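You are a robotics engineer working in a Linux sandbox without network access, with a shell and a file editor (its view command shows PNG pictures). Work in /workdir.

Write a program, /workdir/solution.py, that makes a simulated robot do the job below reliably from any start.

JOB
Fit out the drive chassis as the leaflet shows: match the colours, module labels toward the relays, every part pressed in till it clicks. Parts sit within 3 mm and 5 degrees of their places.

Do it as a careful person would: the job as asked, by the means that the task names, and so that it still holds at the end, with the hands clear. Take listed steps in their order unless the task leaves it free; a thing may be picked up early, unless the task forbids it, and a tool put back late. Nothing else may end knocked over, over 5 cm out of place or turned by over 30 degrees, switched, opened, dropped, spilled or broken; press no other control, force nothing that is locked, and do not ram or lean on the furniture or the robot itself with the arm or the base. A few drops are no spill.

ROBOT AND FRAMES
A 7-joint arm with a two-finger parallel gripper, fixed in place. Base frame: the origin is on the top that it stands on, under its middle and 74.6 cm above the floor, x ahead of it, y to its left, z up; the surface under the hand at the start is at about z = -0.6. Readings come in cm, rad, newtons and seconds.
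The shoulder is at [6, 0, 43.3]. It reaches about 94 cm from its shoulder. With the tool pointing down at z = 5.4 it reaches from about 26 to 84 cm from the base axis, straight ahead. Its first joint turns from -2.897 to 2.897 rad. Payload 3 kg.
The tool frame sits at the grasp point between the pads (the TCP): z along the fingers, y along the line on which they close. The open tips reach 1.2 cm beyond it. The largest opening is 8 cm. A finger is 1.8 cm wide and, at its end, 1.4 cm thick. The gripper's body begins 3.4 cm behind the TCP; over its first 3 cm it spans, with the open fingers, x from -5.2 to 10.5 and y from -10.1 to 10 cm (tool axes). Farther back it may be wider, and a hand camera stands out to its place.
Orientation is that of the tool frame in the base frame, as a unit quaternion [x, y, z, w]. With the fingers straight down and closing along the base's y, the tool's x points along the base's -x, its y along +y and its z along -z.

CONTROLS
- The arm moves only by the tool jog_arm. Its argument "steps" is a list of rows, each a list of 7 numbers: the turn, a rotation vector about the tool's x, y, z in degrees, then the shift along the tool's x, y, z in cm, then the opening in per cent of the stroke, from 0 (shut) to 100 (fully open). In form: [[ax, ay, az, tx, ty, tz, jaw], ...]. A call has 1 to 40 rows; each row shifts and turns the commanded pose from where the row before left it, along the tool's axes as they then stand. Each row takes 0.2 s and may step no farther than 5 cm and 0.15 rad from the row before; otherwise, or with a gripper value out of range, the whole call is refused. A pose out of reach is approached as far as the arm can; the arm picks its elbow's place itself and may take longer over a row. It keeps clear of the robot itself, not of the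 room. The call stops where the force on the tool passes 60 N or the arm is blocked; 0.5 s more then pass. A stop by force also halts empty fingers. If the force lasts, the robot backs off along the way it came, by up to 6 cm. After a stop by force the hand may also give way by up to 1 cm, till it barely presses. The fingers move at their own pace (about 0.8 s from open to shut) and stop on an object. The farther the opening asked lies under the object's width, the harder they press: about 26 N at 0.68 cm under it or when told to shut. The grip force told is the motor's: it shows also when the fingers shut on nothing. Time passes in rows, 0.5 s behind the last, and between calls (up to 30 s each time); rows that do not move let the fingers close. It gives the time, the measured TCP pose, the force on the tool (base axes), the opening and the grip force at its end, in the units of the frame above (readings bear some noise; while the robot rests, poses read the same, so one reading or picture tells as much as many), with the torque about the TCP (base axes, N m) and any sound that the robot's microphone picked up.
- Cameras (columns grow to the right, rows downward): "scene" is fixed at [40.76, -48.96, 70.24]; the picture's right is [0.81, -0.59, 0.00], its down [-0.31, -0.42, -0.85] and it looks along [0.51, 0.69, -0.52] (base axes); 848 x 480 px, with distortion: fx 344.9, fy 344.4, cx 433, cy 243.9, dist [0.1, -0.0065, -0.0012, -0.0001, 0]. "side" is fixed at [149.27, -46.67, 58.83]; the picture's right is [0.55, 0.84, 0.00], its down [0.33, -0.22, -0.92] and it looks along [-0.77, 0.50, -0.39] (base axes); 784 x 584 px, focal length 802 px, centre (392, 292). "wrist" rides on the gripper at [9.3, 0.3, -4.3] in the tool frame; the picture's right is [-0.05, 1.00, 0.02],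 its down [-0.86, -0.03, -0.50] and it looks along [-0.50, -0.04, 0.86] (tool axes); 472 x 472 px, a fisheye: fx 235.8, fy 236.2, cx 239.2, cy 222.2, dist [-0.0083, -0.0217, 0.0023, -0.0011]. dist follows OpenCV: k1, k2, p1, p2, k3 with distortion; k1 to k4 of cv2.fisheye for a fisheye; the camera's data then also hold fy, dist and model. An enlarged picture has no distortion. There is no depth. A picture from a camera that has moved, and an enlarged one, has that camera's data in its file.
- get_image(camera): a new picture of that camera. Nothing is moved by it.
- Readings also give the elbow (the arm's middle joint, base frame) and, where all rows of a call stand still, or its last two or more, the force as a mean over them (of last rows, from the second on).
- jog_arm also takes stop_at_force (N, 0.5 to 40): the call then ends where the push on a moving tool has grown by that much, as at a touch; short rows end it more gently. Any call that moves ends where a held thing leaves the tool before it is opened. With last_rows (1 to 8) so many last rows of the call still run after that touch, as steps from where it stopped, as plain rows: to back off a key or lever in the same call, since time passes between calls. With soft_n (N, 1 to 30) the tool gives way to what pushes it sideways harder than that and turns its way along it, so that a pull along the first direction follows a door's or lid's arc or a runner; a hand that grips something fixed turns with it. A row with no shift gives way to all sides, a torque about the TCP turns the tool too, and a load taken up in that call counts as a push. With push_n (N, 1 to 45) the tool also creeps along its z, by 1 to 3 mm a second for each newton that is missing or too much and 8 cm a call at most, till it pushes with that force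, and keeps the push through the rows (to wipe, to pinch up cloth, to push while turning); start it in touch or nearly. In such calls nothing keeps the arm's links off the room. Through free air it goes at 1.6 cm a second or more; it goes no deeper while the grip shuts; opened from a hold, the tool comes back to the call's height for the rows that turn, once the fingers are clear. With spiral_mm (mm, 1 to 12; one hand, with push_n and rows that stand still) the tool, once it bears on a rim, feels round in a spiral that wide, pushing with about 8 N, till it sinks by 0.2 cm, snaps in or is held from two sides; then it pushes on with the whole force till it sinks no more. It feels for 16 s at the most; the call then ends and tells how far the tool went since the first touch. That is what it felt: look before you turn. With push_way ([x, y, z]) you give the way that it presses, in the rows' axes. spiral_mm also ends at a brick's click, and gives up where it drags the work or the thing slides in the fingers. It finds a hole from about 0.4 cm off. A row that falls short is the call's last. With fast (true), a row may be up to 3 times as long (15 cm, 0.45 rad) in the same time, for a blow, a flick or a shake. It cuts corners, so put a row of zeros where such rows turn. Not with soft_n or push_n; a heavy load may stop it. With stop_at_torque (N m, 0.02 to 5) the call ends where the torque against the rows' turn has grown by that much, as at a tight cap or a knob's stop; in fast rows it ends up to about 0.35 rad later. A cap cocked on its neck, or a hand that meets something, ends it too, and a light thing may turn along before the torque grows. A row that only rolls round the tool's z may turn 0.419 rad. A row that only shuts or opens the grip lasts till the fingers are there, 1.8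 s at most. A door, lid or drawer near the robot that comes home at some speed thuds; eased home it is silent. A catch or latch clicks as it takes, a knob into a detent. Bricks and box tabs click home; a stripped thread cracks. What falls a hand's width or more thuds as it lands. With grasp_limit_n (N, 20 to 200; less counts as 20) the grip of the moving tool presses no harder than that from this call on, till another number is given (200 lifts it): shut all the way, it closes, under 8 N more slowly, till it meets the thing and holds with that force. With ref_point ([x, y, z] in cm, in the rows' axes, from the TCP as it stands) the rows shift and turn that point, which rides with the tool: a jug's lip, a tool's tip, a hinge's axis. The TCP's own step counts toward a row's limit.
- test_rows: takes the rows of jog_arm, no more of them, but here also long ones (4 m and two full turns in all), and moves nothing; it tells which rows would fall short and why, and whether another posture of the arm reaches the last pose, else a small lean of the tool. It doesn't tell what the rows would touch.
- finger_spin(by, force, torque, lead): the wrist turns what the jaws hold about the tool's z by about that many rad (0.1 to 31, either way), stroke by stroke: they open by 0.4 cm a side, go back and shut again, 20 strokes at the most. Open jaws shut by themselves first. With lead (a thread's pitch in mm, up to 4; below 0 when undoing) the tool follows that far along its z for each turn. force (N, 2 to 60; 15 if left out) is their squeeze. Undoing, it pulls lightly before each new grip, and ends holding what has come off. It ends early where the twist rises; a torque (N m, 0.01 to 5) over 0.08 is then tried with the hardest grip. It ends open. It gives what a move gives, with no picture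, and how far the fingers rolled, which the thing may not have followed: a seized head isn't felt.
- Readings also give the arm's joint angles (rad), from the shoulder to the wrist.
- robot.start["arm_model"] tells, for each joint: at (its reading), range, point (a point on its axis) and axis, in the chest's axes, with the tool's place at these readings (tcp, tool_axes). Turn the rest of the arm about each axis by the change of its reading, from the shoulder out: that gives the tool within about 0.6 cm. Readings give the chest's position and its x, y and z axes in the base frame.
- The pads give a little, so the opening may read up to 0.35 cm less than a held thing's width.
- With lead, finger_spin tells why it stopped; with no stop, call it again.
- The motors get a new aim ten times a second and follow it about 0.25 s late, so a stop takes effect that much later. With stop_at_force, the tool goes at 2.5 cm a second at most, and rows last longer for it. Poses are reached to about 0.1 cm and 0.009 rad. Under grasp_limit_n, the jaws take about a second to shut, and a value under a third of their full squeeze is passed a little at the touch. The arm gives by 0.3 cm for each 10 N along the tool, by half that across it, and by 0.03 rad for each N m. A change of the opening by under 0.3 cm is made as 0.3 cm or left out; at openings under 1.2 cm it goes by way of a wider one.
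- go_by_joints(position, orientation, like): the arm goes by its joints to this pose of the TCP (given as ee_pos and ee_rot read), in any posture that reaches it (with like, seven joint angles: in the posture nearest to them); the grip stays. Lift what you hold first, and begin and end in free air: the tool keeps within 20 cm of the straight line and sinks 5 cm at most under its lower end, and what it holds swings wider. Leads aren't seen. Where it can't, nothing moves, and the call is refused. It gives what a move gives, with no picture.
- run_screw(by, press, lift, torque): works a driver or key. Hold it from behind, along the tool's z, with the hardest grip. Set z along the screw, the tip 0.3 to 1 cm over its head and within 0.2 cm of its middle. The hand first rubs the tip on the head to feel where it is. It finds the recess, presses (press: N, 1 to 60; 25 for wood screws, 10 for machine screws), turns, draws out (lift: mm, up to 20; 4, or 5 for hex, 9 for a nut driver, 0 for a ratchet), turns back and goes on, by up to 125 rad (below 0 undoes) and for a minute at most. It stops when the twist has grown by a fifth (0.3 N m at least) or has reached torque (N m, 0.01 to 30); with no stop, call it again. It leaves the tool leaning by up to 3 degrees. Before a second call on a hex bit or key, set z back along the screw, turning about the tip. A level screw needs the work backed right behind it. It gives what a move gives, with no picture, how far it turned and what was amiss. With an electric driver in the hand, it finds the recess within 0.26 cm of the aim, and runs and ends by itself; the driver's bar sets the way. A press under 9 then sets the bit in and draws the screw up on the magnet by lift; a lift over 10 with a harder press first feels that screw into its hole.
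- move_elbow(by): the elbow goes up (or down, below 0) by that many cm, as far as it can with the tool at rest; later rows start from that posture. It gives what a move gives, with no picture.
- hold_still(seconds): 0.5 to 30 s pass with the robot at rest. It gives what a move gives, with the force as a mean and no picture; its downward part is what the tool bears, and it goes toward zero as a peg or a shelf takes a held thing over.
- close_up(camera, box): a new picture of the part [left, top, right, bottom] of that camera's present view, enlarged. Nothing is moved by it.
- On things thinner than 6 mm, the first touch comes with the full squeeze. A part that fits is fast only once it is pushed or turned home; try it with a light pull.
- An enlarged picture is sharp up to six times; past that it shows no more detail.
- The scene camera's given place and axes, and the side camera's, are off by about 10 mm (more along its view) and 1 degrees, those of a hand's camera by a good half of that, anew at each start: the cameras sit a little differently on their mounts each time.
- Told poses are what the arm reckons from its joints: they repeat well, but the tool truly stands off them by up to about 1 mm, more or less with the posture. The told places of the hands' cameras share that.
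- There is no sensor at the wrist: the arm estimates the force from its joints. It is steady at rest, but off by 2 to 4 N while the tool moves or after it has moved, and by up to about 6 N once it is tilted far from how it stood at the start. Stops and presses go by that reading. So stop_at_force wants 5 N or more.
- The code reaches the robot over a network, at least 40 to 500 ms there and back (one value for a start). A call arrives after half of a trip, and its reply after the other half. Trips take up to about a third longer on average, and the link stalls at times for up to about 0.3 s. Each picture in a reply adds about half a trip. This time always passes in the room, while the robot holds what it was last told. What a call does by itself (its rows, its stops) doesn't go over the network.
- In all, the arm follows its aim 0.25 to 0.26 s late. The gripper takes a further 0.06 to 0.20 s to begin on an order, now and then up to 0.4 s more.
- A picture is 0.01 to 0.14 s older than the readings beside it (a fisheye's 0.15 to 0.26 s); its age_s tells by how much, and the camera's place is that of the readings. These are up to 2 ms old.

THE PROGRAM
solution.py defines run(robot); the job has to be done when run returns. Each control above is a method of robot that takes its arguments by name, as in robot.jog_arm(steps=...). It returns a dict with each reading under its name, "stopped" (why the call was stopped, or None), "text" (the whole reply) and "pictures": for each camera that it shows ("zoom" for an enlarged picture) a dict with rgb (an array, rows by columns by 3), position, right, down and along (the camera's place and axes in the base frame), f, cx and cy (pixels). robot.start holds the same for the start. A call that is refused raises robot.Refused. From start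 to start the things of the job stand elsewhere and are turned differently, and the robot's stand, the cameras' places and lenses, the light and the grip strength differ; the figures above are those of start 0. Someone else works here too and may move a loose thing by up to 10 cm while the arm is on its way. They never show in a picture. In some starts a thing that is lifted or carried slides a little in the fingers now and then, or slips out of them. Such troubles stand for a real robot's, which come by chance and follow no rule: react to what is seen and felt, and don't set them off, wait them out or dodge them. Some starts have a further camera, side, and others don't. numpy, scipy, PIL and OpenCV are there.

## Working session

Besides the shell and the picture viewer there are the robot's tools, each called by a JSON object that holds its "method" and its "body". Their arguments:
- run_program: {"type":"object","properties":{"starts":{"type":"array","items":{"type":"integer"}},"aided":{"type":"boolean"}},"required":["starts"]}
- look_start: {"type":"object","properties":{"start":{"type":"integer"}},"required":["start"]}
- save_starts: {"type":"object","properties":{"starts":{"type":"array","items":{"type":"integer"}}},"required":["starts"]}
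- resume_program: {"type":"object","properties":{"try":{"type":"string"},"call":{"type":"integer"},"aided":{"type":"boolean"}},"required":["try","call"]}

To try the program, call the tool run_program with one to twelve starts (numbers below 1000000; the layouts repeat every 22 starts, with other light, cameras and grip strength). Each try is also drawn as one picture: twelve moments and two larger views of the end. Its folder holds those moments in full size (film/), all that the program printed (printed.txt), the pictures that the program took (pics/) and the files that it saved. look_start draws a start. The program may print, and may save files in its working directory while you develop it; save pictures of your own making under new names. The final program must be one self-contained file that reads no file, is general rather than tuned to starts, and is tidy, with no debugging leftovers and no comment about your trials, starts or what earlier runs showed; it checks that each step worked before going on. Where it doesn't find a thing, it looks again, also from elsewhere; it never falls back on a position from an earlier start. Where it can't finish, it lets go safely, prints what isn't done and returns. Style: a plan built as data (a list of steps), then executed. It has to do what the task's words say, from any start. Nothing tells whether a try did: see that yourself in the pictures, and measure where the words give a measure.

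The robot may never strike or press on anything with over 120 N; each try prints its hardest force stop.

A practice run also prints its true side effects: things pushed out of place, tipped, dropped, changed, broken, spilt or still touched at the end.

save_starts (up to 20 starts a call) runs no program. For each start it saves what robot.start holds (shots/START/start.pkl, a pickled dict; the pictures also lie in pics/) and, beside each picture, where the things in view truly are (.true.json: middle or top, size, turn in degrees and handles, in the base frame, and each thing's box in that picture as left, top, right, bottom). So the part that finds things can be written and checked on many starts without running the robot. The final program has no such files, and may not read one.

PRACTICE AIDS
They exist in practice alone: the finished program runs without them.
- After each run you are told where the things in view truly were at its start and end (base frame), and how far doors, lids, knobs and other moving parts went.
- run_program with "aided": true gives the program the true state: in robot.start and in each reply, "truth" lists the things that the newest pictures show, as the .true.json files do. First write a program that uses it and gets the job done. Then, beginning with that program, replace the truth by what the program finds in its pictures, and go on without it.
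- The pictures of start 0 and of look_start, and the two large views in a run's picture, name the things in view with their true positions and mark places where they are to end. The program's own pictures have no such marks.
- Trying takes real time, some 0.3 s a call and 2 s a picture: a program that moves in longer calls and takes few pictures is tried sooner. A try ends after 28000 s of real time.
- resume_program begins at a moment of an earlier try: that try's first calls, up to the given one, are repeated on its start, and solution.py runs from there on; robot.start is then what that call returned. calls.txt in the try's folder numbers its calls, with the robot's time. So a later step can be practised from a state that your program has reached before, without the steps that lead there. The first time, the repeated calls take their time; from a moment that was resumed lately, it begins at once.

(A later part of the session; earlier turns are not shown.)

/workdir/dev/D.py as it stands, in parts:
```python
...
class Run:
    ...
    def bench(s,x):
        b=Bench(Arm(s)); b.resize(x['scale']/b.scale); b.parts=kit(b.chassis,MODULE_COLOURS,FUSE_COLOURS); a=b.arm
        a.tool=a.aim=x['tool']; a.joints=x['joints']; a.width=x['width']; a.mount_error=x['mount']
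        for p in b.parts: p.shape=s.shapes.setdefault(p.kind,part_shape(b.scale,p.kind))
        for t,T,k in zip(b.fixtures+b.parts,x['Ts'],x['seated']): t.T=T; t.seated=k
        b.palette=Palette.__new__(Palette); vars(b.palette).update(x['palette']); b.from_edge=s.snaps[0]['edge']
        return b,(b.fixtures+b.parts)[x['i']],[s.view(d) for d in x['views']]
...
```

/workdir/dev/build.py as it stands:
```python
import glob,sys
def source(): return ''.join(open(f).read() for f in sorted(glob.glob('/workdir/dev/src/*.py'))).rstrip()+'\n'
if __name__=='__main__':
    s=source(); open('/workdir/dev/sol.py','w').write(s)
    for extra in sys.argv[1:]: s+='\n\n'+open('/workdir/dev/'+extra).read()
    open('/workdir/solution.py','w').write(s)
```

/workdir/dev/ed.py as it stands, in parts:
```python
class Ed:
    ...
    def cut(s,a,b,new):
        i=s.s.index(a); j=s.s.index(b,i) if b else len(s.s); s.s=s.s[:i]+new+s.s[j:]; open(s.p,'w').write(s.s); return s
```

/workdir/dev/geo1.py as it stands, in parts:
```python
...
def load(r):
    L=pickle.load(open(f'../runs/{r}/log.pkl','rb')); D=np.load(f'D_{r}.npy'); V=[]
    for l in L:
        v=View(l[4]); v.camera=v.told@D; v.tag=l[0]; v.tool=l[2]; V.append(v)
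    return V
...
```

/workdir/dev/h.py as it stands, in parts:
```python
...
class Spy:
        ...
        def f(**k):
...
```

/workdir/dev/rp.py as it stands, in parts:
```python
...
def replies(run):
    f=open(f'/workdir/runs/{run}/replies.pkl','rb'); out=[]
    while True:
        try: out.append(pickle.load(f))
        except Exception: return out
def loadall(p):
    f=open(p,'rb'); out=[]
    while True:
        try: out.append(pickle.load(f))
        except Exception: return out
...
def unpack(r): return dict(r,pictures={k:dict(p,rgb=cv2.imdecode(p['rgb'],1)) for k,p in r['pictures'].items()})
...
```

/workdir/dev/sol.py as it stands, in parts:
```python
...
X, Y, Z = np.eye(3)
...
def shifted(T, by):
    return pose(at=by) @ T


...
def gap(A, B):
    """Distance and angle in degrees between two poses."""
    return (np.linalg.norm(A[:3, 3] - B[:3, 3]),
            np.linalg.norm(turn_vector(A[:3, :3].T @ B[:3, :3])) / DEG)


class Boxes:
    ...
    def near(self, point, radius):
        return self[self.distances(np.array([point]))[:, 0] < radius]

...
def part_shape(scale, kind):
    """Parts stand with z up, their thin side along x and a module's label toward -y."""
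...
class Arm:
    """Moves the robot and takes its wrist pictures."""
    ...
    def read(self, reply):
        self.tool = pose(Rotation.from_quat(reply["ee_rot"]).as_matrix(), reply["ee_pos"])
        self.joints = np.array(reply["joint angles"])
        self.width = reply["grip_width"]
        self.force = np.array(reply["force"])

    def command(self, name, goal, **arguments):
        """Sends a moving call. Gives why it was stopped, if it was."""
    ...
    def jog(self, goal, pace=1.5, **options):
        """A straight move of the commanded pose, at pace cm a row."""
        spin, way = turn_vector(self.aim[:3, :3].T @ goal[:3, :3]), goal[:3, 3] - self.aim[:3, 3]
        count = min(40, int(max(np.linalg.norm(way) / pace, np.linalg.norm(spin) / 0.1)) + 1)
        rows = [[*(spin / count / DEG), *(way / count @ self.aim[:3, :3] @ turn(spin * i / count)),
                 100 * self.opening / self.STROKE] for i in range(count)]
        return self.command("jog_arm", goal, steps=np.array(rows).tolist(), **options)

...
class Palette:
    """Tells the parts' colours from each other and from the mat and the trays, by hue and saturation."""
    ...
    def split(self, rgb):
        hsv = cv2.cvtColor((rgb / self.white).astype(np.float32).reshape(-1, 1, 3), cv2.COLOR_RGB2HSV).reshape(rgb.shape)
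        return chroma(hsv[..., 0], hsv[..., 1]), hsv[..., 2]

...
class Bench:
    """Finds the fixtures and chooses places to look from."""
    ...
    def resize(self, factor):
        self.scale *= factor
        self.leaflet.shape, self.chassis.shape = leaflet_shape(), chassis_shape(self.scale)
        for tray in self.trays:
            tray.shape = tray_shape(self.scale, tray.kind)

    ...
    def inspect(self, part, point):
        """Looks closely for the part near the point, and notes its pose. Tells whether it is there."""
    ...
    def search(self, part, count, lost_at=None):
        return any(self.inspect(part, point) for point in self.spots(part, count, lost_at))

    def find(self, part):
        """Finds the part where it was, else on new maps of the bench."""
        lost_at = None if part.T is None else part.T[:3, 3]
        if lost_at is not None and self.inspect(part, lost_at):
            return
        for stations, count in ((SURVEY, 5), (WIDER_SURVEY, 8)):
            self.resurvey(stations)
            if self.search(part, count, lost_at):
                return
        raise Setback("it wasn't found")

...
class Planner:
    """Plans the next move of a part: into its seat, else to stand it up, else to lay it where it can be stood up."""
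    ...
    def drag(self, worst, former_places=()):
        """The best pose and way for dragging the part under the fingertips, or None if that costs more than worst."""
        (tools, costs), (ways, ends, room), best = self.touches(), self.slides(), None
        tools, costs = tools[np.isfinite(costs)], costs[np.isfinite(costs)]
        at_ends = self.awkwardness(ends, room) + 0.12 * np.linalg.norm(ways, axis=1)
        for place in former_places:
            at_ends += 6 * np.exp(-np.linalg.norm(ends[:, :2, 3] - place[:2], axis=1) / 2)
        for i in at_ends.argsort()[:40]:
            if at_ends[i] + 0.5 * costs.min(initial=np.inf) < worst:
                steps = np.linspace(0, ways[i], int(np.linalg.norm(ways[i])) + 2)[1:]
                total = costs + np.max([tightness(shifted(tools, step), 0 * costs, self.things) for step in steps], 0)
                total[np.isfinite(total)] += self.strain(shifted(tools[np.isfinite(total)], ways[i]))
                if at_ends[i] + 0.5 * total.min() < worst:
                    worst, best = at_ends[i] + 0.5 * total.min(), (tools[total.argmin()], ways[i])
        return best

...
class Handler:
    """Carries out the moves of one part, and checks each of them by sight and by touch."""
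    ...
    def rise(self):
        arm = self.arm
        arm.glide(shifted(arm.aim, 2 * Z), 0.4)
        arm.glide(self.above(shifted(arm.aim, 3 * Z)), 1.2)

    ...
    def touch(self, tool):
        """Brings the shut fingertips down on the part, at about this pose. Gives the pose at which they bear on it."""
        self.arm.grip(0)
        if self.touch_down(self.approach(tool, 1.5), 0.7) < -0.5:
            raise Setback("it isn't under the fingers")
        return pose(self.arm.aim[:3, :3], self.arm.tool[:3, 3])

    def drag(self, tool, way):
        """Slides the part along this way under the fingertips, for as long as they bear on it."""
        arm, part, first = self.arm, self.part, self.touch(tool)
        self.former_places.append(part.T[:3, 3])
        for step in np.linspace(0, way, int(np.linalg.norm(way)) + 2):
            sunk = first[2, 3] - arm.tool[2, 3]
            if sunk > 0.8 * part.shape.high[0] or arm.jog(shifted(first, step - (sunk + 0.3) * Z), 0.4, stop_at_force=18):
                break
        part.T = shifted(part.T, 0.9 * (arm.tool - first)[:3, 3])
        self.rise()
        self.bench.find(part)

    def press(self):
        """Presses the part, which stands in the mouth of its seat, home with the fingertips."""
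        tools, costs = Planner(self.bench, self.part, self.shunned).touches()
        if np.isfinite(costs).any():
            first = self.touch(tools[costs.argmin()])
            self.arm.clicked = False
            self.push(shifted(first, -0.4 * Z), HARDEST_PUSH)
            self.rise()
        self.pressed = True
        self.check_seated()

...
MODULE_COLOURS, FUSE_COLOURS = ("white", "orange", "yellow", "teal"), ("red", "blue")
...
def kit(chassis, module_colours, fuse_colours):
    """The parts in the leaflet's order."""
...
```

```bash
cd /workdir/dev; ls; cat rp.py S.py | head -60; cat mk.py; ls -la sets | tail -5; grep -l "resume\|def run" *.py
```

```text
D.py
D_007_start1.npy
D_007_start5.npy
S.py
a1.py
a10.py
a11.py
a12.py
a13.py
a14.py
a15.py
a16.py
a17.py
a2.py
a3.pkl
a3.py
a4.py
a5.py
a6.py
a7.py
a8.py
a9.py
ba.py
build.py
carries.pkl
cols.pkl
d7.py
e1.py
e2.py
ed.py
g7.py
geo0.py
geo1.py
geo2.py
geo3.py
h.py
lg
mk.py
mont.py
pushes.py
rp.py
sets
sol.py
src
src_016
src_017
src_018
t1.py
t10.py
t11.py
t12.py
t2.py
t3.py
t4.py
t5.py
t6.py
t7.py
t8.py
t9.py
truth.py
x1.py
x2.py
x3.py
x4.py
x5.py
x6.py
x7.py
x_base.py
x_kin.py
import pickle
def replies(run):
    f=open(f'/workdir/runs/{run}/replies.pkl','rb'); out=[]
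    while True:
        try: out.append(pickle.load(f))
        except Exception: return out
def loadall(p):
    f=open(p,'rb'); out=[]
    while True:
        try: out.append(pickle.load(f))
        except Exception: return out
import cv2
def unpack(r): return dict(r,pictures={k:dict(p,rgb=cv2.imdecode(p['rgb'],1)) for k,p in r['pictures'].items()})
class Replay:
    class Refused(Exception): pass
    def __init__(s,run): s.R=replies(run); s.start=unpack(s.R[0][1]); s.i=0
    def __getattr__(s,n):
        def f(**k):
            s.i+=1; m,r=s.R[s.i]; assert m==n,(s.i,m,n)
            if 'refused' in r: raise s.Refused(r['refused'])
            return unpack(r)
        return f
import build
open('/workdir/dev/sol.py','w').write(build.source())
from sol import *
import sol, pickle, time, glob, sys
from mont import montage
np.set_printoptions(precision=3,suppress=True,linewidth=200)
def draw(view,items,screens=Boxes(),up=1,col=(255,0,255)):
    im=cv2.resize(view.rgb[...,::-1].copy(),None,fx=up,fy=up,interpolation=cv2.INTER_CUBIC)
    for shape,T in items:
        m=match_edges(shape,T,view,screens,0.05)
        for u in (view.project(apply(T,m.points))+.5)*up-.5: cv2.circle(im,(int(u[0]*16),int(u[1]*16)),14,col,-1,cv2.LINE_AA,4)
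    return im

def load_views(recs):
    vs=[]
    for d in recs:
        v=View.__new__(View); v.__dict__.update(d)
        if v.rgb.ndim<3: v.rgb=cv2.imdecode(v.rgb,1)
        h=hand_boxes(d['width']).moved(d['tool']); v.hand=Boxes(h.poses[:7],h.halves[:7]).grown(0.1); vs.append(v)
    return vs

RUNS={int(r.split('start')[1]):r for r in sorted(glob.glob('/workdir/runs/*')) if glob.glob(r+'/data.pkl')}
def data(k): return pickle.load(open(RUNS[k]+'/data.pkl','rb'))
def true_table(d): return np.median([t['foot_top_z'][0] for t in d['truth'] if 'chassis' in t['name']])
def true_scale(d): return np.mean([t['size'][0]/24 for t in d['truth'] if t['name']=='drive chassis'])
class FakeArm: mount_error=np.eye(4)
def bench(k):
    d=data(k); b=Bench(FakeArm()); b.overview=load_views(d['survey']); b.cs=load_views(d.get('chassis',[]))
    b.close=[(x,load_views(v)) for x,v in d['parts']]; b.truth=d['truth']
    Ts,s,D=pickle.load(open(RUNS[k]+'/fix.pkl','rb')); b.resize(s/b.scale); b.set_mount(D,b.overview+b.cs+[v for _,vs in b.close for v in vs])
    for t,T in zip(b.fixtures,Ts): t.T=T
    return b
def kind_colour(n):
    k=[k for k in ('relay','module','plug','fuse','battery') if k in n][0]
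    return k,{'relay':'grey','battery':'purple'}.get(k,n.split()[0])
def make_parts(b):
    sh={k:part_shape(b.scale,k) for k in ('module','plug','relay','fuse','battery')}; C=('white','orange','yellow','teal')
    L=[('module',c) for c in C]+[('plug',c) for c in C]+[('relay','grey')]*3+[('fuse','red'),('fuse','blue'),('battery','purple')]
from D import *
import os
os.makedirs('/workdir/dev/sets',exist_ok=True)
for nm in sys.argv[1:]:
    r=Run(nm); keep={0}
    for x in r.snaps:
        if x['label'] in('measure','sight','inspect','check_seated') and x['n']<2700: keep|={d['n'] for d in x['views']}|{x['n']}
    out=[]
    for n,(m,rep) in enumerate(r.R[:2700]):
        if n not in keep: rep={k:v for k,v in rep.items() if k not in('pictures','truth')}
        elif n:
            for p in rep['pictures'].values(): p['rgb']=cv2.imencode('.jpg',cv2.imdecode(p['rgb'],1),[cv2.IMWRITE_JPEG_QUALITY,98,cv2.IMWRITE_JPEG_SAMPLING_FACTOR,0x111111])[1].ravel()
        out.append((m,rep))
    pickle.dump((out,[x for x in r.snaps if x['n']<2700]),open(f'sets/{nm}.pkl','wb'))
-rw-r--r-- 1 agent agent 25644459 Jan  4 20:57 017_start146.pkl
-rw-r--r-- 1 agent agent 30095590 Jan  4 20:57 017_start149.pkl
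-rw-r--r-- 1 agent agent 33823780 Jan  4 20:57 017_start150.pkl
-rw-r--r-- 1 agent agent 25664700 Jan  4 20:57 017_start152.pkl
-rw-r--r-- 1 agent agent 34132172 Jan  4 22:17 018_start151.pkl
e2.py
h.py
sol.py
x1.py
x2.py
x3.py
x4.py
x6.py
x7.py
```

```bash
cd /workdir/dev; export OMP_NUM_THREADS=1 OPENBLAS_NUM_THREADS=1
cat > mkres.py <<'E'
# mkres.py RUN CALL -> state.py (bench state for resume)
import sys,pickle,base64,zlib
from rp import *
run,n=sys.argv[1],int(sys.argv[2])
start=unpack(pickle.load(open(f'/workdir/runs/{run}/replies.pkl','rb'))[1]); start['pictures']={'wrist':start['pictures']['wrist']}; start.pop('truth',None)
start['pictures']['wrist']['rgb']*=0
S=loadall(f'/workdir/runs/{run}/snaps.pkl'); x=dict([x for x in S if x['n']<=n][-1],views=[],edge=S[0]['edge'])
open('state.py','w').write(f'''import base64,zlib
ST0,STX=pickle.loads(zlib.decompress(base64.b64decode({base64.b64encode(zlib.compress(pickle.dumps((start,x))))!r})))
def resumed(robot):
    now=robot.start; robot.start=ST0; b=Bench(Arm(robot)); x=STX; a=b.arm
    b.resize(x['scale']/b.scale); b.parts=kit(b.chassis,MODULE_COLOURS,FUSE_COLOURS); a.mount_error=x['mount']; sh={{}}
    for p in b.parts: p.shape=sh.setdefault(p.kind,part_shape(b.scale,p.kind))
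    for t,T,k in zip(b.fixtures+b.parts,x['Ts'],x['seated']): t.T=T; t.seated=k
    b.palette=Palette.__new__(Palette); vars(b.palette).update(x['palette']); b.from_edge=x['edge']
    a.command('hold_still',None,seconds=0.5); a.opening=a.width
    return b
''')
E
python3 mkres.py 018_start151 269; ls -la state.py
cat > r1.py <<'E'
def drag2(self, tool, way, depth):
    arm, part, first = self.arm, self.part, self.touch(tool)
    was=part.T
    for step in np.linspace(0, way, int(np.linalg.norm(way)) + 2):
        sunk = first[2, 3] - arm.tool[2, 3]
        if sunk > 0.8 * part.shape.high[0] or arm.jog(shifted(first, step - (sunk + depth) * Z), 0.4, stop_at_force=30):
            break
    part.T = shifted(part.T, 0.9 * (arm.tool - first)[:3, 3])
    self.rise()
    if not self.bench.inspect(part,part.T[:3,3]):
        part.T=was; self.bench.inspect(part,was[:3,3])
def _run(robot):
    b=resumed(robot); p=b.parts[0]; h=Handler(b,p)
    for depth in (0.6,0.9):
        d=Planner(b,p).drag(np.inf); T=p.T
        drag2(h,*d,depth)
        if gap(T,p.T)[0]>3: break
E
python3 build.py h.py state.py r1.py
```

```text
-rw-r--r-- 1 agent agent 29468 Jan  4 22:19 state.py
```

{"method": "resume_program", "body": {"try": "018_start151", "call": 269, "aided": true}}

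```text
start 151: the program ran to its end; ended at 513 s after 31 calls; force stops 0; side effects: none; picture: runs/019_start151/film.png
truly, at the start (base frame, cm): drive chassis middle [52.5, 30.8, 1.9], turned -127.0 degrees; white power module middle [80.3, 43.1, 3.2], turned -118.0 degrees; orange drive module middle [70.8, 44.2, 3.8], turned -120.0 degrees; yellow drive module middle [48.1, 52.0, 1.0], turned -21.0 degrees; teal drive module middle [60.4, 50.1, 3.8], turned -120.0 degrees; white terminal plug middle [24.0, 15.2, 0.5], turned -35.0 degrees; orange terminal plug middle [33.8, 25.0, 0.5], turned -154.0 degrees; yellow terminal plug middle [35.9, 10.5, 2.2], turned -109.0 degrees; teal terminal plug middle [30.3, 28.3, 0.5], turned 173.0 degrees; plug-in relay middle [45.3, 19.3, 0.8], turned -29.0 degrees; plug-in relay middle [33.6, 5.1, 2.9], turned 67.0 degrees; plug-in relay middle [47.2, -4.6, 0.8], turned 51.0 degrees; red flat fuse middle [43.2, -6.8, 0.2], turned 73.0 degrees; blue flat fuse middle [38.1, -5.1, 0.2], turned -113.0 degrees; clock battery middle [41.2, 2.9, 3.3], turned -19.0 degrees; drive chassis leaflet middle [70.0, 10.1, 13.0], turned -127.0 degrees
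truly, at the end (base frame, cm): drive chassis middle [52.5, 30.8, 1.9], turned -127.0 degrees; white power module middle [71.4, 41.1, 2.9], turned -110.0 degrees; orange drive module middle [39.0, 41.5, 2.7], turned 30.0 degrees; yellow drive module middle [48.1, 52.0, 1.0], turned -21.0 degrees; teal drive module middle [60.3, 50.1, 3.8], turned -120.0 degrees; white terminal plug middle [24.0, 15.2, 0.5], turned -35.0 degrees; orange terminal plug middle [33.8, 25.0, 0.5], turned -154.0 degrees; yellow terminal plug middle [35.9, 10.5, 2.2], turned -109.0 degrees; teal terminal plug middle [30.3, 28.3, 0.5], turned 173.0 degrees; plug-in relay middle [30.0, 49.0, 0.8], turned 60.0 degrees; plug-in relay middle [33.6, 5.1, 2.9], turned 67.0 degrees; plug-in relay middle [47.2, -4.6, 0.8], turned 51.0 degrees; red flat fuse middle [43.2, -6.8, 0.2], turned 73.0 degrees; blue flat fuse middle [38.1, -5.1, 0.2], turned -113.0 degrees; clock battery middle [41.2, 2.9, 3.3], turned -19.0 degrees; chassis module board middle [67.6, 50.7, 0.7], turned -120.0 degrees
31 235 --------------
```

```bash
cd /workdir/dev; W=130 ./lg 019_start151 0 40
```

```text
[0] truth drive chassis (52.5, 30.8, 1.9) -127.0 0
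[0] truth white power module (78.4, 39.4, 2.1) 150.0 89
[0] truth orange drive module (39.0, 41.5, 2.7) 30.0 0
[0] truth yellow drive module (48.1, 52.0, 1.0) -21.0 90
[0] truth teal drive module (60.4, 50.1, 3.8) -120.0 0
[0] truth white terminal plug (24.0, 15.2, 0.5) -35.0 90
[0] truth orange terminal plug (33.8, 25.0, 0.5) -154.0 90
[0] truth yellow terminal plug (35.9, 10.5, 2.2) -109.0 0
[0] truth teal terminal plug (30.3, 28.3, 0.5) 173.0 90
[0] truth plug-in relay (30.0, 49.0, 0.8) 60.0 91
[0] truth plug-in relay (33.6, 5.1, 2.9) 67.0 0
[0] truth plug-in relay (47.2, -4.6, 0.8) 51.0 91
[0] truth red flat fuse (43.2, -6.8, 0.2) 73.0 85
[0] truth blue flat fuse (38.1, -5.1, 0.2) -113.0 85
[0] truth clock battery (41.2, 2.9, 3.3) -19.0 0
[0] truth chassis module board (67.6, 50.7, 0.7) -120.0 0
[1] . hol 0 [39.28 41.65 11.23] F [0. 1. 1.] w 7.39 0 
[1] DRAG white module inf ('[78.06 40.93 5.28] up[-0.34 0. -0.94]', array([-8.86, 1.56, 0. ]))
[2] . jog 1 [39.28 41.66 11.2 ] F [0. 1. 1.] w 0.0 26 
[3] . go_ 0 [39.24 41.66 13.3 ] F [2. 0. 1.] w 0.0 25 
[4] . go_ 0 [59.83 45.95 11.7 ] F [1. 0. 2.] w 0.0 25 
[5] . go_ 0 [78.08 40.93 11.26] F [0. 3. 0.] w 0.0 26 
[6] . hol 0 [78.07 40.96 11.29] F [1. 4. 0.] w 0.0 26 
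[7] sight 0.95 d[ 0. -0.02 0.02] r[-0. 0. 0.1]
[8] . jog 9 12 [78.07 40.93 7.12] F [1. 2. 0.] w 0.0 26 
[9] sight 0.96 d[ 0. 0.01 -0.01] r[-0. 0. -0.]
[10] . jog 2 [78.09 40.94 6.75] F [0. 1. 2.] w 0.0 25 
[11] truth white power module (78.5, 39.4, 2.0) 150.0 89
[11] . jog 19 7 [78.15 40.97 5.74] F [ 1. -1. 0.] w 0.0 26 stopped in row 15: touch
[12] truth white power module (78.6, 39.4, 2.0) 150.0 89
[12] . jog 2 30 [78.18 41. 5.7 ] F [-1. 0. 8.] w 0.0 26 
[13] truth white power module (78.3, 39.5, 2.9) 150.0 90
[13] . jog 3 30 [77.33 41.35 5.6 ] F [4. 6. 6.] w 0.0 25 
[14] truth white power module (77.8, 39.5, 2.9) -30.0 90
[14] . jog 3 30 [76.57 41.33 5.61] F [ 7. -1. 8.] w 0.0 26 
[15] truth white power module (77.2, 39.7, 2.9) -29.0 90
[15] . jog 3 30 [75.75 41.46 5.6 ] F [ 7. -3. 7.] w 0.0 26 
[16] truth white power module (76.4, 39.8, 2.9) -28.0 90
[16] . jog 3 30 [74.84 41.56 5.61] F [8. 0. 7.] w 0.0 25 
[17] truth white power module (75.6, 40.0, 2.9) -26.0 90
[17] truth teal drive module (60.3, 50.1, 3.8) -120.0 0
[17] . jog 3 30 [73.91 41.72 5.61] F [7. 1. 8.] w 0.0 25 
[18] truth white power module (74.8, 40.3, 2.9) -26.0 90
[18] . jog 3 30 [73.05 41.98 5.6 ] F [ 7. -1. 8.] w 0.0 26 
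[19] truth white power module (74.1, 40.4, 2.9) -25.0 90
[19] . jog 3 30 [72.18 42.08 5.63] F [8. 1. 7.] w 0.0 26 
[20] truth white power module (73.3, 40.6, 2.9) -24.0 90
[20] . jog 3 30 [71.32 42.23 5.6 ] F [7. 0. 8.] w 0.0 26 
[21] truth white power module (72.4, 40.8, 2.9) -23.0 90
[21] . jog 3 30 [70.49 42.38 5.64] F [ 8. -1. 8.] w 0.0 25 
[22] truth white power module (71.5, 41.0, 2.9) -21.0 90
[22] . jog 3 30 [69.49 42.59 5.62] F [ 7. -1. 8.] w 0.0 26 
[23] truth white power module (71.4, 41.1, 2.9) -110.0 90
[23] . jog 6 [69.13 42.64 7.01] F [ 0. -0. -1.] w 0.0 26 
[24] . jog 4 [69.1 42.63 11.52] F [ 2. 1. -2.] w 0.0 25 
[25] . go_ 0 [66.53 48.99 19.08] F [ 2. 1. -1.] w 0.0 25 
[26] . hol 0 [66.55 48.9 19.1 ] F [ 1. 2. -1.] w 0.0 25 
[28] . go_ 0 [66.97 47.01 17.23] F [1. 0. 2.] w 0.0 26 
[29] . go_ 0 [67.28 45.05 15.44] F [0. 1. 1.] w 0.0 26 
[30] . hol 0 [67.27 45.05 15.44] F [1. 0. 1.] w 0.0 25 
[31] INSPECT white module [70.67 40.86 1.92] 0.93 [71.45 41.07 2.86] up[-1. 0. -0.]
```

```bash
cd /workdir/dev; cat > a18.py <<'E'
import re,glob,numpy as np,sys
for r in sorted(sum((glob.glob(f'/workdir/runs/{p}_start*') for p in sys.argv[1:]),[])):
    L=open(r+'/log.txt').read().split('\n')
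    for i,l in enumerate(L):
        m=re.match(r"\[(\d+)\] DRAG (\w+ ?\w*) (\S+) \('\[(.*?)\] up\[(.*?)\]', array\(\[(.*?)\]",l)
        if not m: continue
        at=np.array(m[4].split(),float); way=np.array(m[6].split(','),float); up=np.array(m[5].split(),float)
        res=[];F=[];sb=''
        for k in L[i+1:]:
            if ' DRAG ' in k or ' PLAN ' in k: break
            if 'SETBACK' in k: sb+=k[-25:]
            mm=re.search(r'jog \d+ (18|30|25) \[.*?\] F \[(.*?)\]',k)
            if mm: F.append(np.array(mm[2].split(),float))
            if 'INSPECT' in k: res.append(k)
        if not res: continue
        mm=re.search(r'\] [\d.]+ \[(.*?)\] up',res[-1])
        end=np.array(mm[1].split(),float) if mm else at*np.nan
        print(r[-12:],m[1],m[2],m[3],'pitch',round(np.degrees(np.arcsin(up[0]))),'z',at[2].round(1),'way',np.linalg.norm(way).round(1),'miss',np.linalg.norm((at+way-end)[:2]).round(1),'Fz',np.median([f[2] for f in F]) if F else None,len(res),sb)
E
python3 a18.py 017 018 | grep -v "151.*white mod"
```

```text
017_start135 468 orange plug 5.7 pitch 0 z 1.8 way 4.5 miss 0.1 Fz 5.0 1 
017_start135 662 relay K1 16.0 pitch 0 z 2.4 way 6.0 miss 0.1 Fz 3.0 1 
017_start135 856 red fuse 16.0 pitch -20 z 1.5 way 3.0 miss 0.6 Fz 5.0 1 
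017_start142 546 orange plug 16.0 pitch 0 z 2.5 way 3.0 miss 0.2 Fz 5.5 1 
017_start142 807 relay K1 5.1 pitch 0 z 3.1 way 4.5 miss 0.1 Fz 7.0 1 
017_start143 794 relay K1 5.3 pitch 0 z 2.4 way 4.5 miss 0.1 Fz 6.0 1 
017_start143 951 relay K3 5.0 pitch 0 z 2.4 way 3.0 miss 0.1 Fz 5.0 1 
017_start144 213 relay K1 16.0 pitch -20 z 3.2 way 6.0 miss 0.4 Fz 8.0 1 
017_start145 674 relay K1 5.5 pitch 0 z 2.5 way 4.5 miss 0.1 Fz 5.0 1 
017_start145 883 relay K3 5.4 pitch 0 z 2.5 way 4.5 miss 0.1 Fz 5.0 1 
017_start146 737 relay K1 5.0 pitch 0 z 3.2 way 6.0 miss 0.1 Fz 6.0 1 
017_start146 945 red fuse 4.2 pitch 0 z 2.0 way 3.0 miss 0.4 Fz 8.0 1 
017_start148 644 teal plug 5.4 pitch 0 z 1.8 way 3.0 miss 0.0 Fz 6.0 1 
017_start148 733 relay K1 4.9 pitch 0 z 2.4 way 4.5 miss 0.1 Fz 5.0 1 
017_start148 927 red fuse 16.0 pitch 20 z 1.4 way 6.0 miss 0.4 Fz 9.0 1 
017_start148 1032 blue fuse 8.6 pitch 0 z 1.2 way 6.0 miss 0.8 Fz 7.0 1 
017_start150 1408 blue fuse 5.1 pitch 0 z 1.6 way 3.0 miss 0.0 Fz 6.0 1 
017_start152 747 relay K1 8.0 pitch -20 z 3.0 way 12.0 miss 0.5 Fz 7.5 1 
018_start143 796 relay K1 5.4 pitch 0 z 2.4 way 4.5 miss 0.1 Fz 6.0 1 
018_start143 934 relay K3 5.0 pitch 0 z 2.4 way 3.0 miss 0.1 Fz 6.0 1 
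018_start143 1037 red fuse 4.2 pitch 0 z 1.3 way 3.0 miss 0.1 Fz 7.5 1 
018_start143 1070 red fuse 4.7 pitch 20 z 1.4 way 4.5 miss 0.6 Fz 7.5 1 
018_start143 1191 blue fuse inf pitch -20 z 1.5 way 4.5 miss 0.6 Fz 8.0 1 
018_start143 1216 blue fuse 10.3 pitch 20 z 1.6 way 4.5 miss 0.4 Fz 10.0 1 
018_start144 211 relay K1 16.0 pitch -20 z 3.2 way 6.0 miss 0.4 Fz 8.0 1 
018_start144 236 relay K3 inf pitch 0 z 2.9 way 1.5 miss 0.0 Fz 4.0 1 
018_start144 257 relay K3 inf pitch 0 z 2.9 way 3.0 miss 0.1 Fz 6.0 1 
018_start144 301 relay K3 11.2 pitch 0 z 2.9 way 7.5 miss 0.2 Fz 6.0 1 
018_start144 977 relay K2 5.1 pitch 0 z 3.0 way 4.5 miss 0.1 Fz 6.0 1 
018_start145 680 relay K1 5.5 pitch 0 z 2.5 way 4.5 miss 0.1 Fz 5.0 1 
018_start145 811 relay K3 5.5 pitch 0 z 2.5 way 4.5 miss 0.1 Fz 5.0 1 
018_start149 192 orange module 4.0 pitch 0 z 3.5 way 3.0 miss 0.1 Fz 7.0 1 
018_start149 652 white plug 8.5 pitch 0 z 2.5 way 3.0 miss 0.5 Fz 7.5 1 
018_start149 1550 blue fuse 16.0 pitch 0 z 4.2 way 12.0 miss 11.9 Fz 4.5 1 
018_start151 1785 relay K2 7.3 pitch 0 z 3.0 way 7.5 miss 0.1 Fz 8.0 1 
018_start153 189 red fuse inf pitch -20 z 1.9 way 4.5 miss 0.5 Fz 8.0 1 
018_start153 211 red fuse 16.0 pitch 20 z 2.0 way 4.5 miss 0.5 Fz 9.0 1 
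018_start153 1100 blue fuse 16.0 pitch -20 z 2.0 way 9.0 miss 0.4 Fz 10.0 1 
018_start154 282 orange module 4.3 pitch 20 z 3.3 way 6.0 miss 0.2 Fz 13.0 1 
018_start154 676 yellow plug 5.5 pitch 0 z 2.1 way 3.0 miss 0.1 Fz 6.0 1 
018_start154 803 teal plug 6.4 pitch 0 z 2.0 way 3.0 miss 0.1 Fz 6.5 1 
018_start154 1192 blue fuse 6.0 pitch 0 z 1.4 way 4.5 miss 0.1 Fz 6.0 1 
018_start160 469 orange plug 5.4 pitch 0 z 2.7 way 7.5 miss 0.1 Fz 7.0 1 
018_start161 387 white plug 6.7 pitch 0 z 2.2 way 3.0 miss 0.2 Fz 7.0 1 
018_start161 589 teal plug 6.4 pitch 0 z 2.3 way 3.0 miss 0.1 Fz 7.0 1 
018_start161 742 relay K2 5.2 pitch 0 z 2.8 way 4.5 miss 0.3 Fz 8.0 1 
018_start161 940 blue fuse 8.0 pitch 0 z 1.6 way 7.5 miss 0.2 Fz 8.0 1 
018_start163 185 relay K1 inf pitch 0 z 2.7 way 3.0 miss 0.4 Fz 8.0 1 
018_start163 207 relay K1 inf pitch 0 z 2.7 way 12.0 miss 0.3 Fz 8.0 1 
018_start163 955 blue fuse 16.0 pitch 0 z 1.6 way 6.0 miss 0.1 Fz 8.0 1 
```

```bash
cd /workdir/dev; export OMP_NUM_THREADS=1 OPENBLAS_NUM_THREADS=1
cat > chk.py <<'E'
# end poses of aided runs, from the truth lines in the log, relative to the chassis
import re,glob,sys,numpy as np
seats={'white power module':(-8.4,3.6,4.8),'orange drive module':(-2.8,3.6,4.8),'yellow drive module':(2.8,3.6,4.8),'teal drive module':(8.4,3.6,4.8),
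'white terminal plug':(-8.4,4.9,8.45),'orange terminal plug':(-2.8,4.9,8.45),'yellow terminal plug':(2.8,4.9,8.45),'teal terminal plug':(8.4,4.9,8.45),
'red flat fuse':(3.2,-4.8,3.28),'blue flat fuse':(6.2,-4.8,3.28),'clock battery':(9.6,-4.8,3.25)}
def judge(name,T):
    c,yaw=T['drive chassis'][-1]; a=np.radians(yaw); R=np.array([[np.cos(a),-np.sin(a),0],[np.sin(a),np.cos(a),0],[0,0,1]])
    loc=lambda p:(np.array(p)-c)@R
    P=np.array([loc(T[k][-1][0]) for k in seats]); Q=np.array(list(seats.values()))-(0,0,2.275); Y=[T[k][-1][1]-yaw for k in seats]
    for x in (-9,-4.8,-.6):
        q=np.array([x,-4.8,3.78-2.275]); near=[t for t in T['plug-in relay'] if np.linalg.norm(loc(t[0])-q*.965)<1.5] or T['plug-in relay']
        P=np.r_[P,[loc(near[-1][0])]]; Q=np.r_[Q,[q]]; Y.append(near[-1][1]-yaw)
    z=(P[:,0]+1j*P[:,1])@np.conj(Q[:,0]+1j*Q[:,1])/(Q[:,:2]**2).sum(); s=abs(z)
    E=np.c_[np.abs(P[:,0]+1j*P[:,1]-z*(Q[:,0]+1j*Q[:,1])),P[:,2]-s*Q[:,2]]
    per=np.array([360]*4+[180]*6+[1]+[180]*3); Y=(np.array(Y)+per/2)%per-per/2
    print(name,'scale %.3f twist %.1f'%(s,np.degrees(np.angle(z))),'worst xy %.2f z %.2f..%.2f yaw %.0f'%(E[:,0].max(),E[:,1].min(),E[:,1].max(),np.abs(Y).max()))
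for r in sorted(sum((glob.glob(f'/workdir/runs/{p}_start*') for p in sys.argv[1:]),[])):
    T={}
    for m in re.finditer(r'truth (.*?) \((.*?)\) (\S+) (\S+)',open(r+'/log.txt').read()): T.setdefault(m[1],[]).append((np.array(m[2].split(','),float),float(m[3]) if m[3]!='None' else 0))
    judge(r[-12:],T)
E
python3 chk.py 018; cat ed.py
```

```text
018_start143 scale 0.964 twist -0.3 worst xy 0.09 z -0.07..0.05 yaw 1
018_start144 scale 0.966 twist 0.3 worst xy 0.08 z -0.06..0.06 yaw 0
018_start145 scale 0.987 twist 0.1 worst xy 0.12 z -0.09..0.04 yaw 1
018_start149 scale 0.928 twist 0.2 worst xy 0.07 z -0.04..0.07 yaw 1
018_start151 scale 0.974 twist -0.2 worst xy 0.13 z -0.01..0.09 yaw 0
018_start153 scale 0.928 twist -0.3 worst xy 0.15 z -0.04..0.07 yaw 1
018_start154 scale 0.965 twist 0.3 worst xy 0.14 z -0.06..0.06 yaw 1
018_start155 scale 0.955 twist 0.1 worst xy 0.07 z -0.04..0.04 yaw 1
018_start159 scale 0.995 twist 0.4 worst xy 0.12 z -0.11..0.03 yaw 1
018_start160 scale 0.961 twist -0.0 worst xy 0.07 z -0.05..0.06 yaw 1
018_start161 scale 0.959 twist -0.3 worst xy 0.11 z -0.06..-0.02 yaw 1
018_start163 scale 0.968 twist -0.1 worst xy 0.07 z -0.04..0.06 yaw 0
class Ed:
    def __init__(s,p): import glob; s.p=glob.glob('/workdir/dev/src/'+p+'*')[0] if p[0].isdigit() else p; s.s=open(s.p).read()
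    def r(s,a,b): assert s.s.count(a)==1,(s.s.count(a),a); s.s=s.s.replace(a,b); open(s.p,'w').write(s.s); return s
    def cut(s,a,b,new):
        i=s.s.index(a); j=s.s.index(b,i) if b else len(s.s); s.s=s.s[:i]+new+s.s[j:]; open(s.p,'w').write(s.s); return s
```

```bash
cd /workdir/dev; python3 - <<'E'
from ed import Ed
Ed('70').r('''    def find(self, part):
        """Finds the part where it was, else on new maps of the bench."""
        lost_at = None if part.T is None else part.T[:3, 3]
        if lost_at is not None and self.inspect(part, lost_at):
''','''    def find(self, part, *elsewhere):
        """Finds the part where it is thought to be or at one of these points, else on new maps of the bench."""
        lost_at = None if part.T is None else part.T[:3, 3]
        if lost_at is not None and any(self.inspect(part, point) for point in (lost_at, *elsewhere)):
''')
Ed('85').cut('''        self.former_places.append(part.T[:3, 3])''','''    def press(self)''','''        origin, depth = part.T[:3, 3], 0.7 if part.kind == "module" else 0.3
        self.former_places += [origin, origin + way]
        for step in np.linspace(0, way, int(np.linalg.norm(way)) + 2):
            sunk = first[2, 3] - arm.tool[2, 3]
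            aim = shifted(first, step - (sunk + depth) * Z)
            if sunk > 0.8 * part.shape.high[0] or arm.jog(aim, 0.4, stop_at_force=9 + 30 * depth):
                break
        part.T = shifted(part.T, 0.9 * (arm.tool - first)[:3, 3])
        self.rise()
        self.bench.find(part, origin)

''')
Ed('80').r('''at_ends += 6 * np.exp(''','''at_ends += 0.5 + 6 * np.exp(''')
E
cat src/10_geometry.py src/30_view.py
```

```text
"""Fits out the drive chassis: modules, terminal plugs, relays, fuses and the clock battery.

Everything is found with the wrist camera, by fitting box models to the edges in its pictures.
Lengths are in cm, poses are 4 x 4 matrices in the base frame.
"""
import itertools
import re
from dataclasses import dataclass, replace
from functools import cache, partial

import cv2
import numpy as np
from scipy.optimize import least_squares
from scipy.sparse import csr_matrix
from scipy.spatial.transform import Rotation

X, Y, Z = np.eye(3)
DEG = np.pi / 180


# ---------------------------------------------------------------- geometry

def unit(v):
    return v / (np.linalg.norm(v, axis=-1, keepdims=True) + 1e-12)


def dot(a, b):
    return np.einsum("...i,...i->...", a, b)


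def turn(vector):
    return Rotation.from_rotvec(vector).as_matrix()


def turn_vector(matrix):
    return Rotation.from_matrix(matrix).as_rotvec()


def pose(rotation=np.eye(3), at=(0, 0, 0)):
    batch = np.broadcast_shapes(np.shape(rotation)[:-2], np.shape(at)[:-1])
    T = np.zeros(batch + (4, 4))
    T[..., :3, :3], T[..., :3, 3], T[..., 3, 3] = rotation, at, 1
    return T


def inverse(T):
    return np.linalg.inv(T)


def shifted(T, by):
    return pose(at=by) @ T


def apply(T, points):
    return np.asarray(points) @ T[:3, :3].T + T[:3, 3]


def heading(angle):
    return np.array([np.cos(angle), np.sin(angle), 0.0])


def with_up(up, yaws):
    """Orientations in which the part's direction up points up, turned by these degrees."""
    side = unit(np.cross(Y if abs(up[1]) < 0.9 else Z, up))
    return turn(np.outer(yaws, Z) * DEG) @ np.array([side, np.cross(up, side), up])


def gap(A, B):
    """Distance and angle in degrees between two poses."""
    return (np.linalg.norm(A[:3, 3] - B[:3, 3]),
            np.linalg.norm(turn_vector(A[:3, :3].T @ B[:3, :3])) / DEG)


class Boxes:
    """A set of solid boxes, each with a pose and half sizes."""

    def __init__(self, poses=(), halves=()):
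        self.poses = np.reshape(poses, (-1, 4, 4))
        self.halves = np.reshape(halves, (-1, 3))

    def __add__(self, other):
        return Boxes(np.r_[self.poses, other.poses], np.r_[self.halves, other.halves])

    def __getitem__(self, chosen):
        return Boxes(self.poses[chosen], self.halves[chosen])

    def moved(self, T):
        return Boxes(T @ self.poses, self.halves)

    def grown(self, by):
        return Boxes(self.poses, np.maximum(self.halves + by, 0.01))

    def reach(self, way):
        """How far each box reaches in this direction."""
        return self.poses[:, :3, 3] @ way + dot(np.abs(way @ self.poses[:, :3, :3]), self.halves)

    def distances(self, points):
        """Signed distance of each point from each box, as boxes by points."""
        local = (points[None] - self.poses[:, None, :3, 3]) @ self.poses[:, :3, :3]
        over = np.abs(local) - self.halves[:, None]
        outside = np.maximum(over, 0)
        return np.sqrt(dot(outside, outside)) + np.minimum(over.max(-1), 0)

    def near(self, point, radius):
        return self[self.distances(np.array([point]))[:, 0] < radius]

    def clearance(self, poses, halves, enough=3.0):
        """How far other boxes stay from these, by their separating axes; at most enough."""
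        batch = poses.shape[:-2]
        poses, halves = poses.reshape(-1, 4, 4), np.broadcast_to(halves, batch + (3,)).reshape(-1, 3)
        room = np.full(len(poses), enough)
        reach = dot(np.abs(poses[:, :3, :3]), halves[:, None]) + enough
        for T, half in zip(self.poses, self.halves):
            apart = poses[:, :3, 3] - T[:3, 3]
            close = np.flatnonzero((np.abs(apart) < reach + np.abs(T[:3, :3]) @ half).all(1) & (room > -0.5))
            if not len(close):
                continue
            R, t, size = T[:3, :3].T @ poses[close, :3, :3], apart[close] @ T[:3, :3], halves[close]
            A, i, j = np.abs(R), [1, 2, 0], [2, 0, 1]
            own = np.abs(t) - half - dot(A, size[:, None])
            other = np.abs((t[:, None] @ R)[:, 0]) - size - half @ A
            crossed = (np.abs(t[:, j, None] * R[:, i] - t[:, i, None] * R[:, j])
                       - half[i, None] * A[:, j] - half[j, None] * A[:, i]
                       - size[:, None, i] * A[:, :, j] - size[:, None, j] * A[:, :, i])
            crossed = np.where(A < 0.995, crossed / np.sqrt(np.maximum(1 - A ** 2, 1e-3)), -np.inf)
            room[close] = np.minimum(room[close], np.c_[own, other, crossed.reshape(-1, 9)].max(1))
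        return room.reshape(batch)

    def first_hit(self, eye, rays):
        """Where each ray first enters a box, in multiples of its length."""
        hit = np.full(len(rays), np.inf)
        ways = unit(rays)
        for T, half in zip(self.poses, self.halves):
            to_box = T[:3, 3] - eye
            slack = to_box @ to_box - half @ half
            aimed = np.flatnonzero(ways @ to_box > (np.sqrt(slack) if slack > 0 else -np.inf))
            if len(aimed):
                pace = 1 / (T[:3, :3].T @ rays[aimed].T + 1e-12)
                middle, spread = (to_box @ T[:3, :3])[:, None] * pace, half[:, None] * np.abs(pace)
                enter, leave = (middle - spread).max(0), (middle + spread).min(0)
                hit[aimed] = np.minimum(hit[aimed], np.where((enter < leave) & (enter > 0), enter, np.inf))
        return hit


class Shape:
    """A rigid model: solids, points along its edges and painted points on its faces.

    Extents are given at full size, as (low, high) or as a width about zero.
    """

    def __init__(self, scale, spacing):
        self.scale, self.spacing = scale, spacing
        self.solids = Boxes()
        self.lines = []
        self.skin = np.zeros((0, 6))
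        self.paint = np.zeros(0, "U8")

    def bounds(self, *extents):
        spans = [(-e / 2, e / 2) if np.isscalar(e) else sorted(e) for e in extents]
        return self.scale * np.array(spans, float).T

    def line(self, a, b, normal, other, bevel=0.0, outline_only=False, fine=False):
        count = int(np.linalg.norm(b - a) / self.scale / self.spacing + 0.77) or 1
        for t in (np.arange(count) + 0.8) / (count + 0.6):
            self.lines.append([*(a + t * (b - a)), *unit(b - a), *normal, *other, bevel, outline_only, fine])

    def solid(self, x, y, z):
        low, high = self.bounds(x, y, z)
        self.solids += Boxes(pose(at=(low + high) / 2), (high - low) / 2)
        return (low + high) / 2, (high - low) / 2

    def coat(self, points, normals, paint):
        self.skin = np.r_[self.skin, np.c_[points, np.broadcast_to(normals, np.shape(points))]]
        self.paint = np.r_[self.paint, [paint] * len(points)]

    def box(self, x, y, z, paint="", bevel=0.0, joined=()):
        """A solid box. Faces whose normals are listed in joined have no edges of their own."""
        middle, half = self.solid(x, y, z)
        faces = [n for n in (X, -X, Y, -Y, Z, -Z) if not any(n @ j > 0.5 for j in joined)]
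        for n, m in itertools.combinations(faces, 2):
            if n @ m == 0:
                corner, along = middle + (n + m) * half, np.cross(n, m) * (half - bevel)
                self.line(corner - along, corner + along, n, m, bevel)
        for n in faces if paint else ():
            counts = np.where(n, 1, np.ceil(half / self.spacing / 1.5)).astype(int)
            grid = np.array(list(itertools.product(*[(2 * np.arange(c) + 1) / c - 1 for c in counts])))
            self.coat(middle + (grid + n) * half, n, paint)

    def patch(self, x, y, z, normal=Z, paint=""):
        """A rectangle on a face: a label, or the mouth of a hole."""
        low, high = self.bounds(x, y, z)
        middle, half = (low + high) / 2, (high - low) / 2
        fine = np.median(half) < 0.15
        for n in (X, -X, Y, -Y, Z, -Z):
            if n @ normal == 0:
                along = np.cross(n, normal) * half
                self.line(middle + n * half - along, middle + n * half + along, normal, normal, fine=fine)
        self.paint[(np.abs(self.skin[:, :3] - middle) < half + 0.05).all(1)] = paint

    def ring(self, x, y, z, radius, normal=Z, height=0.0, paint=""):
        """A circular edge; with a height, also the wall of the drum behind it."""
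        for angle in np.arange(24) * 15 * DEG:
            out, along = heading(angle), heading(angle + np.pi / 2)
            at = self.scale * (np.array([x, y, z]) + radius * out)
            self.lines.append([*at, *along, *normal, *out, 0, False, False])
            if height:
                wall = -self.scale * height * normal
                self.line(at, at + wall, heading(angle - 7.5 * DEG), heading(angle + 7.5 * DEG), 0, True)
                self.coat(at + np.outer((0.15, 0.5, 0.85), wall), out, paint)

    def done(self):
        self.lines = np.array(self.lines)
        self.fine = self.lines[:, 14] > 0
        centres = self.solids.poses[:, :3, 3]
        self.low, self.high = (centres - self.solids.halves).min(0), (centres + self.solids.halves).max(0)
        return self

    def edges_from(self, eye, chosen=slice(None)):
        """Edge points as seen from eye (in the shape's frame), their directions and weights."""
        lines = self.lines[chosen]
        at, along, n, m = lines[:, 0:3], lines[:, 3:6], lines[:, 6:9], lines[:, 9:12]
        bevel, outline_only = lines[:, 12], lines[:, 13] > 0
        sight = unit(eye - at)
        front, back = np.maximum(dot(n, sight), dot(m, sight)), np.minimum(dot(n, sight), dot(m, sight))
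        across = unit(np.cross(along, sight))
        across *= np.sign(dot(across, n + m))[:, None]
        bulge = np.where((back < 0)[:, None], across, unit(n + m))
        facing = np.where(outline_only, front > 0, np.clip(front / 0.2, 0, 1))
        weight = facing * np.where(back < 0, 1, np.where(outline_only, 0, np.where(bevel > 0.02, 0.3, 1)))
        return at + bevel[:, None] * (bulge - n - m), along, weight


def span(middle, width):
    return middle - width / 2, middle + width / 2


def level(at):
    return at, at


# ---------------------------------------------------------------- pictures and edge fitting

class View:
    """A wrist picture with its lens and the camera's pose."""

    def __init__(self, picture):
        self.rgb = np.ascontiguousarray(picture["rgb"])
        self.size = np.array(self.rgb.shape[1::-1])
        self.focal = np.array([picture["f"], picture.get("fy", picture["f"])])
        self.centre = np.array([picture["cx"], picture["cy"]]) - 0.5
        self.fisheye = picture["dist"] if picture.get("model") == "fisheye" else None
        axes = np.column_stack([picture["right"], picture["down"], picture["along"]])
        self.told = pose(Rotation.from_matrix(axes).as_matrix(), picture["position"])
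        self.camera = self.told
        self.hand = Boxes()

    @property
    def eye(self):
        return self.camera[:3, 3]

    def bent(self, angle):
        return angle * np.polyval([*self.fisheye[::-1], 1], angle ** 2)

    def project(self, points):
        c = (points - self.eye) @ self.camera[:3, :3]
        if self.fisheye is None:
            factor = 1 / np.maximum(c[..., 2], 1e-3)
        else:
            radius = np.hypot(c[..., 0], c[..., 1]) + 1e-9
            factor = self.bent(np.minimum(np.arctan2(radius, c[..., 2]), 1.3)) / radius
        return c[..., :2] * factor[..., None] * self.focal + self.centre

    def rays(self, pixels):
        flat = (pixels - self.centre) / self.focal
        if self.fisheye is not None:
            radius, angles = np.linalg.norm(flat, axis=-1, keepdims=True) + 1e-9, np.linspace(0, 1.3, 99)
            flat = flat * np.tan(np.interp(radius, self.bent(angles), angles)) / radius
        return unit(flat @ self.camera[:3, :2].T + self.camera[:3, 2])

    def shows(self, pixels, margin=1.0):
        off = pixels - self.size / 2 + 0.5
        if self.fisheye is not None:
            return np.linalg.norm(off, axis=-1) < 0.47 * self.size.min() - margin
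        return (np.abs(off) < self.size / 2 - margin).all(-1)

    def resolution(self, point):
        """Pixels to the centimetre at that point."""
        return self.focal[0] / np.linalg.norm(point - self.eye)


def sample(image, pixels):
    """The image's values at these pixels, interpolated."""
    flat = pixels.reshape(-1, 2)
    grid = np.zeros((len(flat) // 1024 + 1, 1024, 2), np.float32)
    grid.reshape(-1, 2)[:len(flat)] = flat
    values = cv2.remap(image, grid, None, cv2.INTER_LINEAR, borderMode=cv2.BORDER_REPLICATE)
    return values.reshape((-1,) + image.shape[2:])[:len(flat)].reshape(pixels.shape[:-1] + image.shape[2:])


@dataclass
class EdgeMatch:
    """Model edge points paired with the planes of sight through the picture's edges."""
    view: View
    index: np.ndarray
    points: np.ndarray
    planes: np.ndarray
    weight: np.ndarray
    strength: np.ndarray

    def misfit(self, T):
        return dot(apply(T, self.points) - self.view.eye, self.planes)

    def agreeing(self, T, reach):
        return (self.weight * self.strength)[np.abs(self.misfit(T)) < 0.8 * reach].sum()


def match_edges(shape, T, view, screens, reach):
    """Searches across each visible edge of the shape, up to reach cm, for an edge in the picture."""
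    points, along, weight = shape.edges_from(apply(inverse(T), view.eye))
    world = apply(T, points)
    pixels = view.project(world)
    tangents = view.project(apply(T, points + 0.05 * along)) - pixels
    resolution = view.resolution(T[:3, 3])
    width = int(np.clip(reach * resolution, 2, 40)) + 2
    index = np.flatnonzero((weight > 0) & ~(shape.fine & (reach > 0.2)) & view.shows(pixels, width / 2 + 1)
                           & (np.linalg.norm(tangents, axis=1) > 0.015 * resolution))
    screens = screens + view.hand + shape.solids.grown(-0.06).moved(T)
    index = index[screens.first_hit(view.eye, world[index] - view.eye) > 1]
    pixels, tangents = pixels[index], unit(tangents[index])
    normals = tangents[:, ::-1] * (1, -1)

    steps = np.arange(-width - 1, width + 2)
    probes = pixels[:, None] + steps[:, None] * normals[:, None]
    image = view.rgb.astype(np.float32)
    profile = sum(sample(image, probes + t * tangents[:, None]) for t in (-3, -1, 1, 3)) / 4
    slope = np.linalg.norm(profile[:, 2:] - profile[:, :-2], axis=2)
    left, mid, right = slope[:, :-2], slope[:, 1:-1], slope[:, 2:]
    merit = np.sqrt(mid) * (mid >= left) * (mid > right) * np.exp(-(steps[2:-2] / width) ** 2)
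    best = merit.argmax(1)
    left, mid, right = (a[np.arange(len(best)), best] for a in (left, mid, right))
    offset = steps[2:-2][best] + np.clip(0.5 * (right - left) / (2 * mid - left - right + 1e-6), -0.5, 0.5)
    found = pixels + offset[:, None] * normals
    planes = unit(np.cross(view.rays(found - tangents), view.rays(found + tangents)))
    strength = np.clip((mid - 5) / 15, 0, 1) * (merit.max(1, initial=0) > 0)
    return EdgeMatch(view, index, points[index], planes, weight[index], strength)


def robust(misfit, tolerance):
    return 1 / (1 + (misfit / tolerance) ** 2) ** 2


def nudged(T, step):
    """The pose turned about its own origin by step[:3] and shifted by step[3:6]."""
    return pose(turn(step[:3]) @ T[:3, :3], T[:3, 3] + step[3:6])


def hinged(axis, firmness):
    """The stiffness of a fit that shifts freely, and turns freely about the axis alone."""
    stiffness = np.diag([1, 1, 1, 0.3, 0.3, 0.3])
    stiffness[:3, :3] += firmness * (np.eye(3) - np.outer(axis, axis))
    return stiffness


FREE, LEVEL = hinged(Z, 0), hinged(Z, 1e7)


def fit_pose(shape, T, views, screens, reaches=(0.4, 0.25, 0.15, 0.1, 0.07), stiffness=FREE):
    """Moves the shape onto the pictures' edges. Gives its pose and the share of its edges that agree."""
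    first, matches = T, []
    for reach in reaches:
        matches = [match_edges(shape, T, view, screens, reach) for view in views]
        points, planes = (np.concatenate([getattr(m, key) for m in matches]) for key in ("points", "planes"))
        trust = np.concatenate([m.weight * m.strength for m in matches])
        for _ in range(3):
            misfit = np.concatenate([m.misfit(T) for m in matches])
            J = np.c_[np.cross(points @ T[:3, :3].T, planes), planes]
            weighted = J.T * trust * robust(misfit, 0.7 * reach)
            drift = np.r_[turn_vector(T[:3, :3] @ first[:3, :3].T), T[:3, 3] - first[:3, 3]]
            T = nudged(T, -np.linalg.solve(weighted @ J + stiffness, weighted @ misfit + stiffness @ drift))
    return T, sum(m.agreeing(T, reaches[-1]) for m in matches) / (sum(m.weight.sum() for m in matches) + 3)


def evidence(shape, T, views, screens):
    """The shape's edges that the views show, less those that they should show and don't."""
    matches = [match_edges(shape, T, view, screens, 0.07) for view in views]
    return sum(2 * m.agreeing(T, 0.07) - m.weight.sum() for m in matches)
```

```bash
cd /workdir/dev; python3 build.py h.py; cp -r src src_020
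```

```text
(no output)
```

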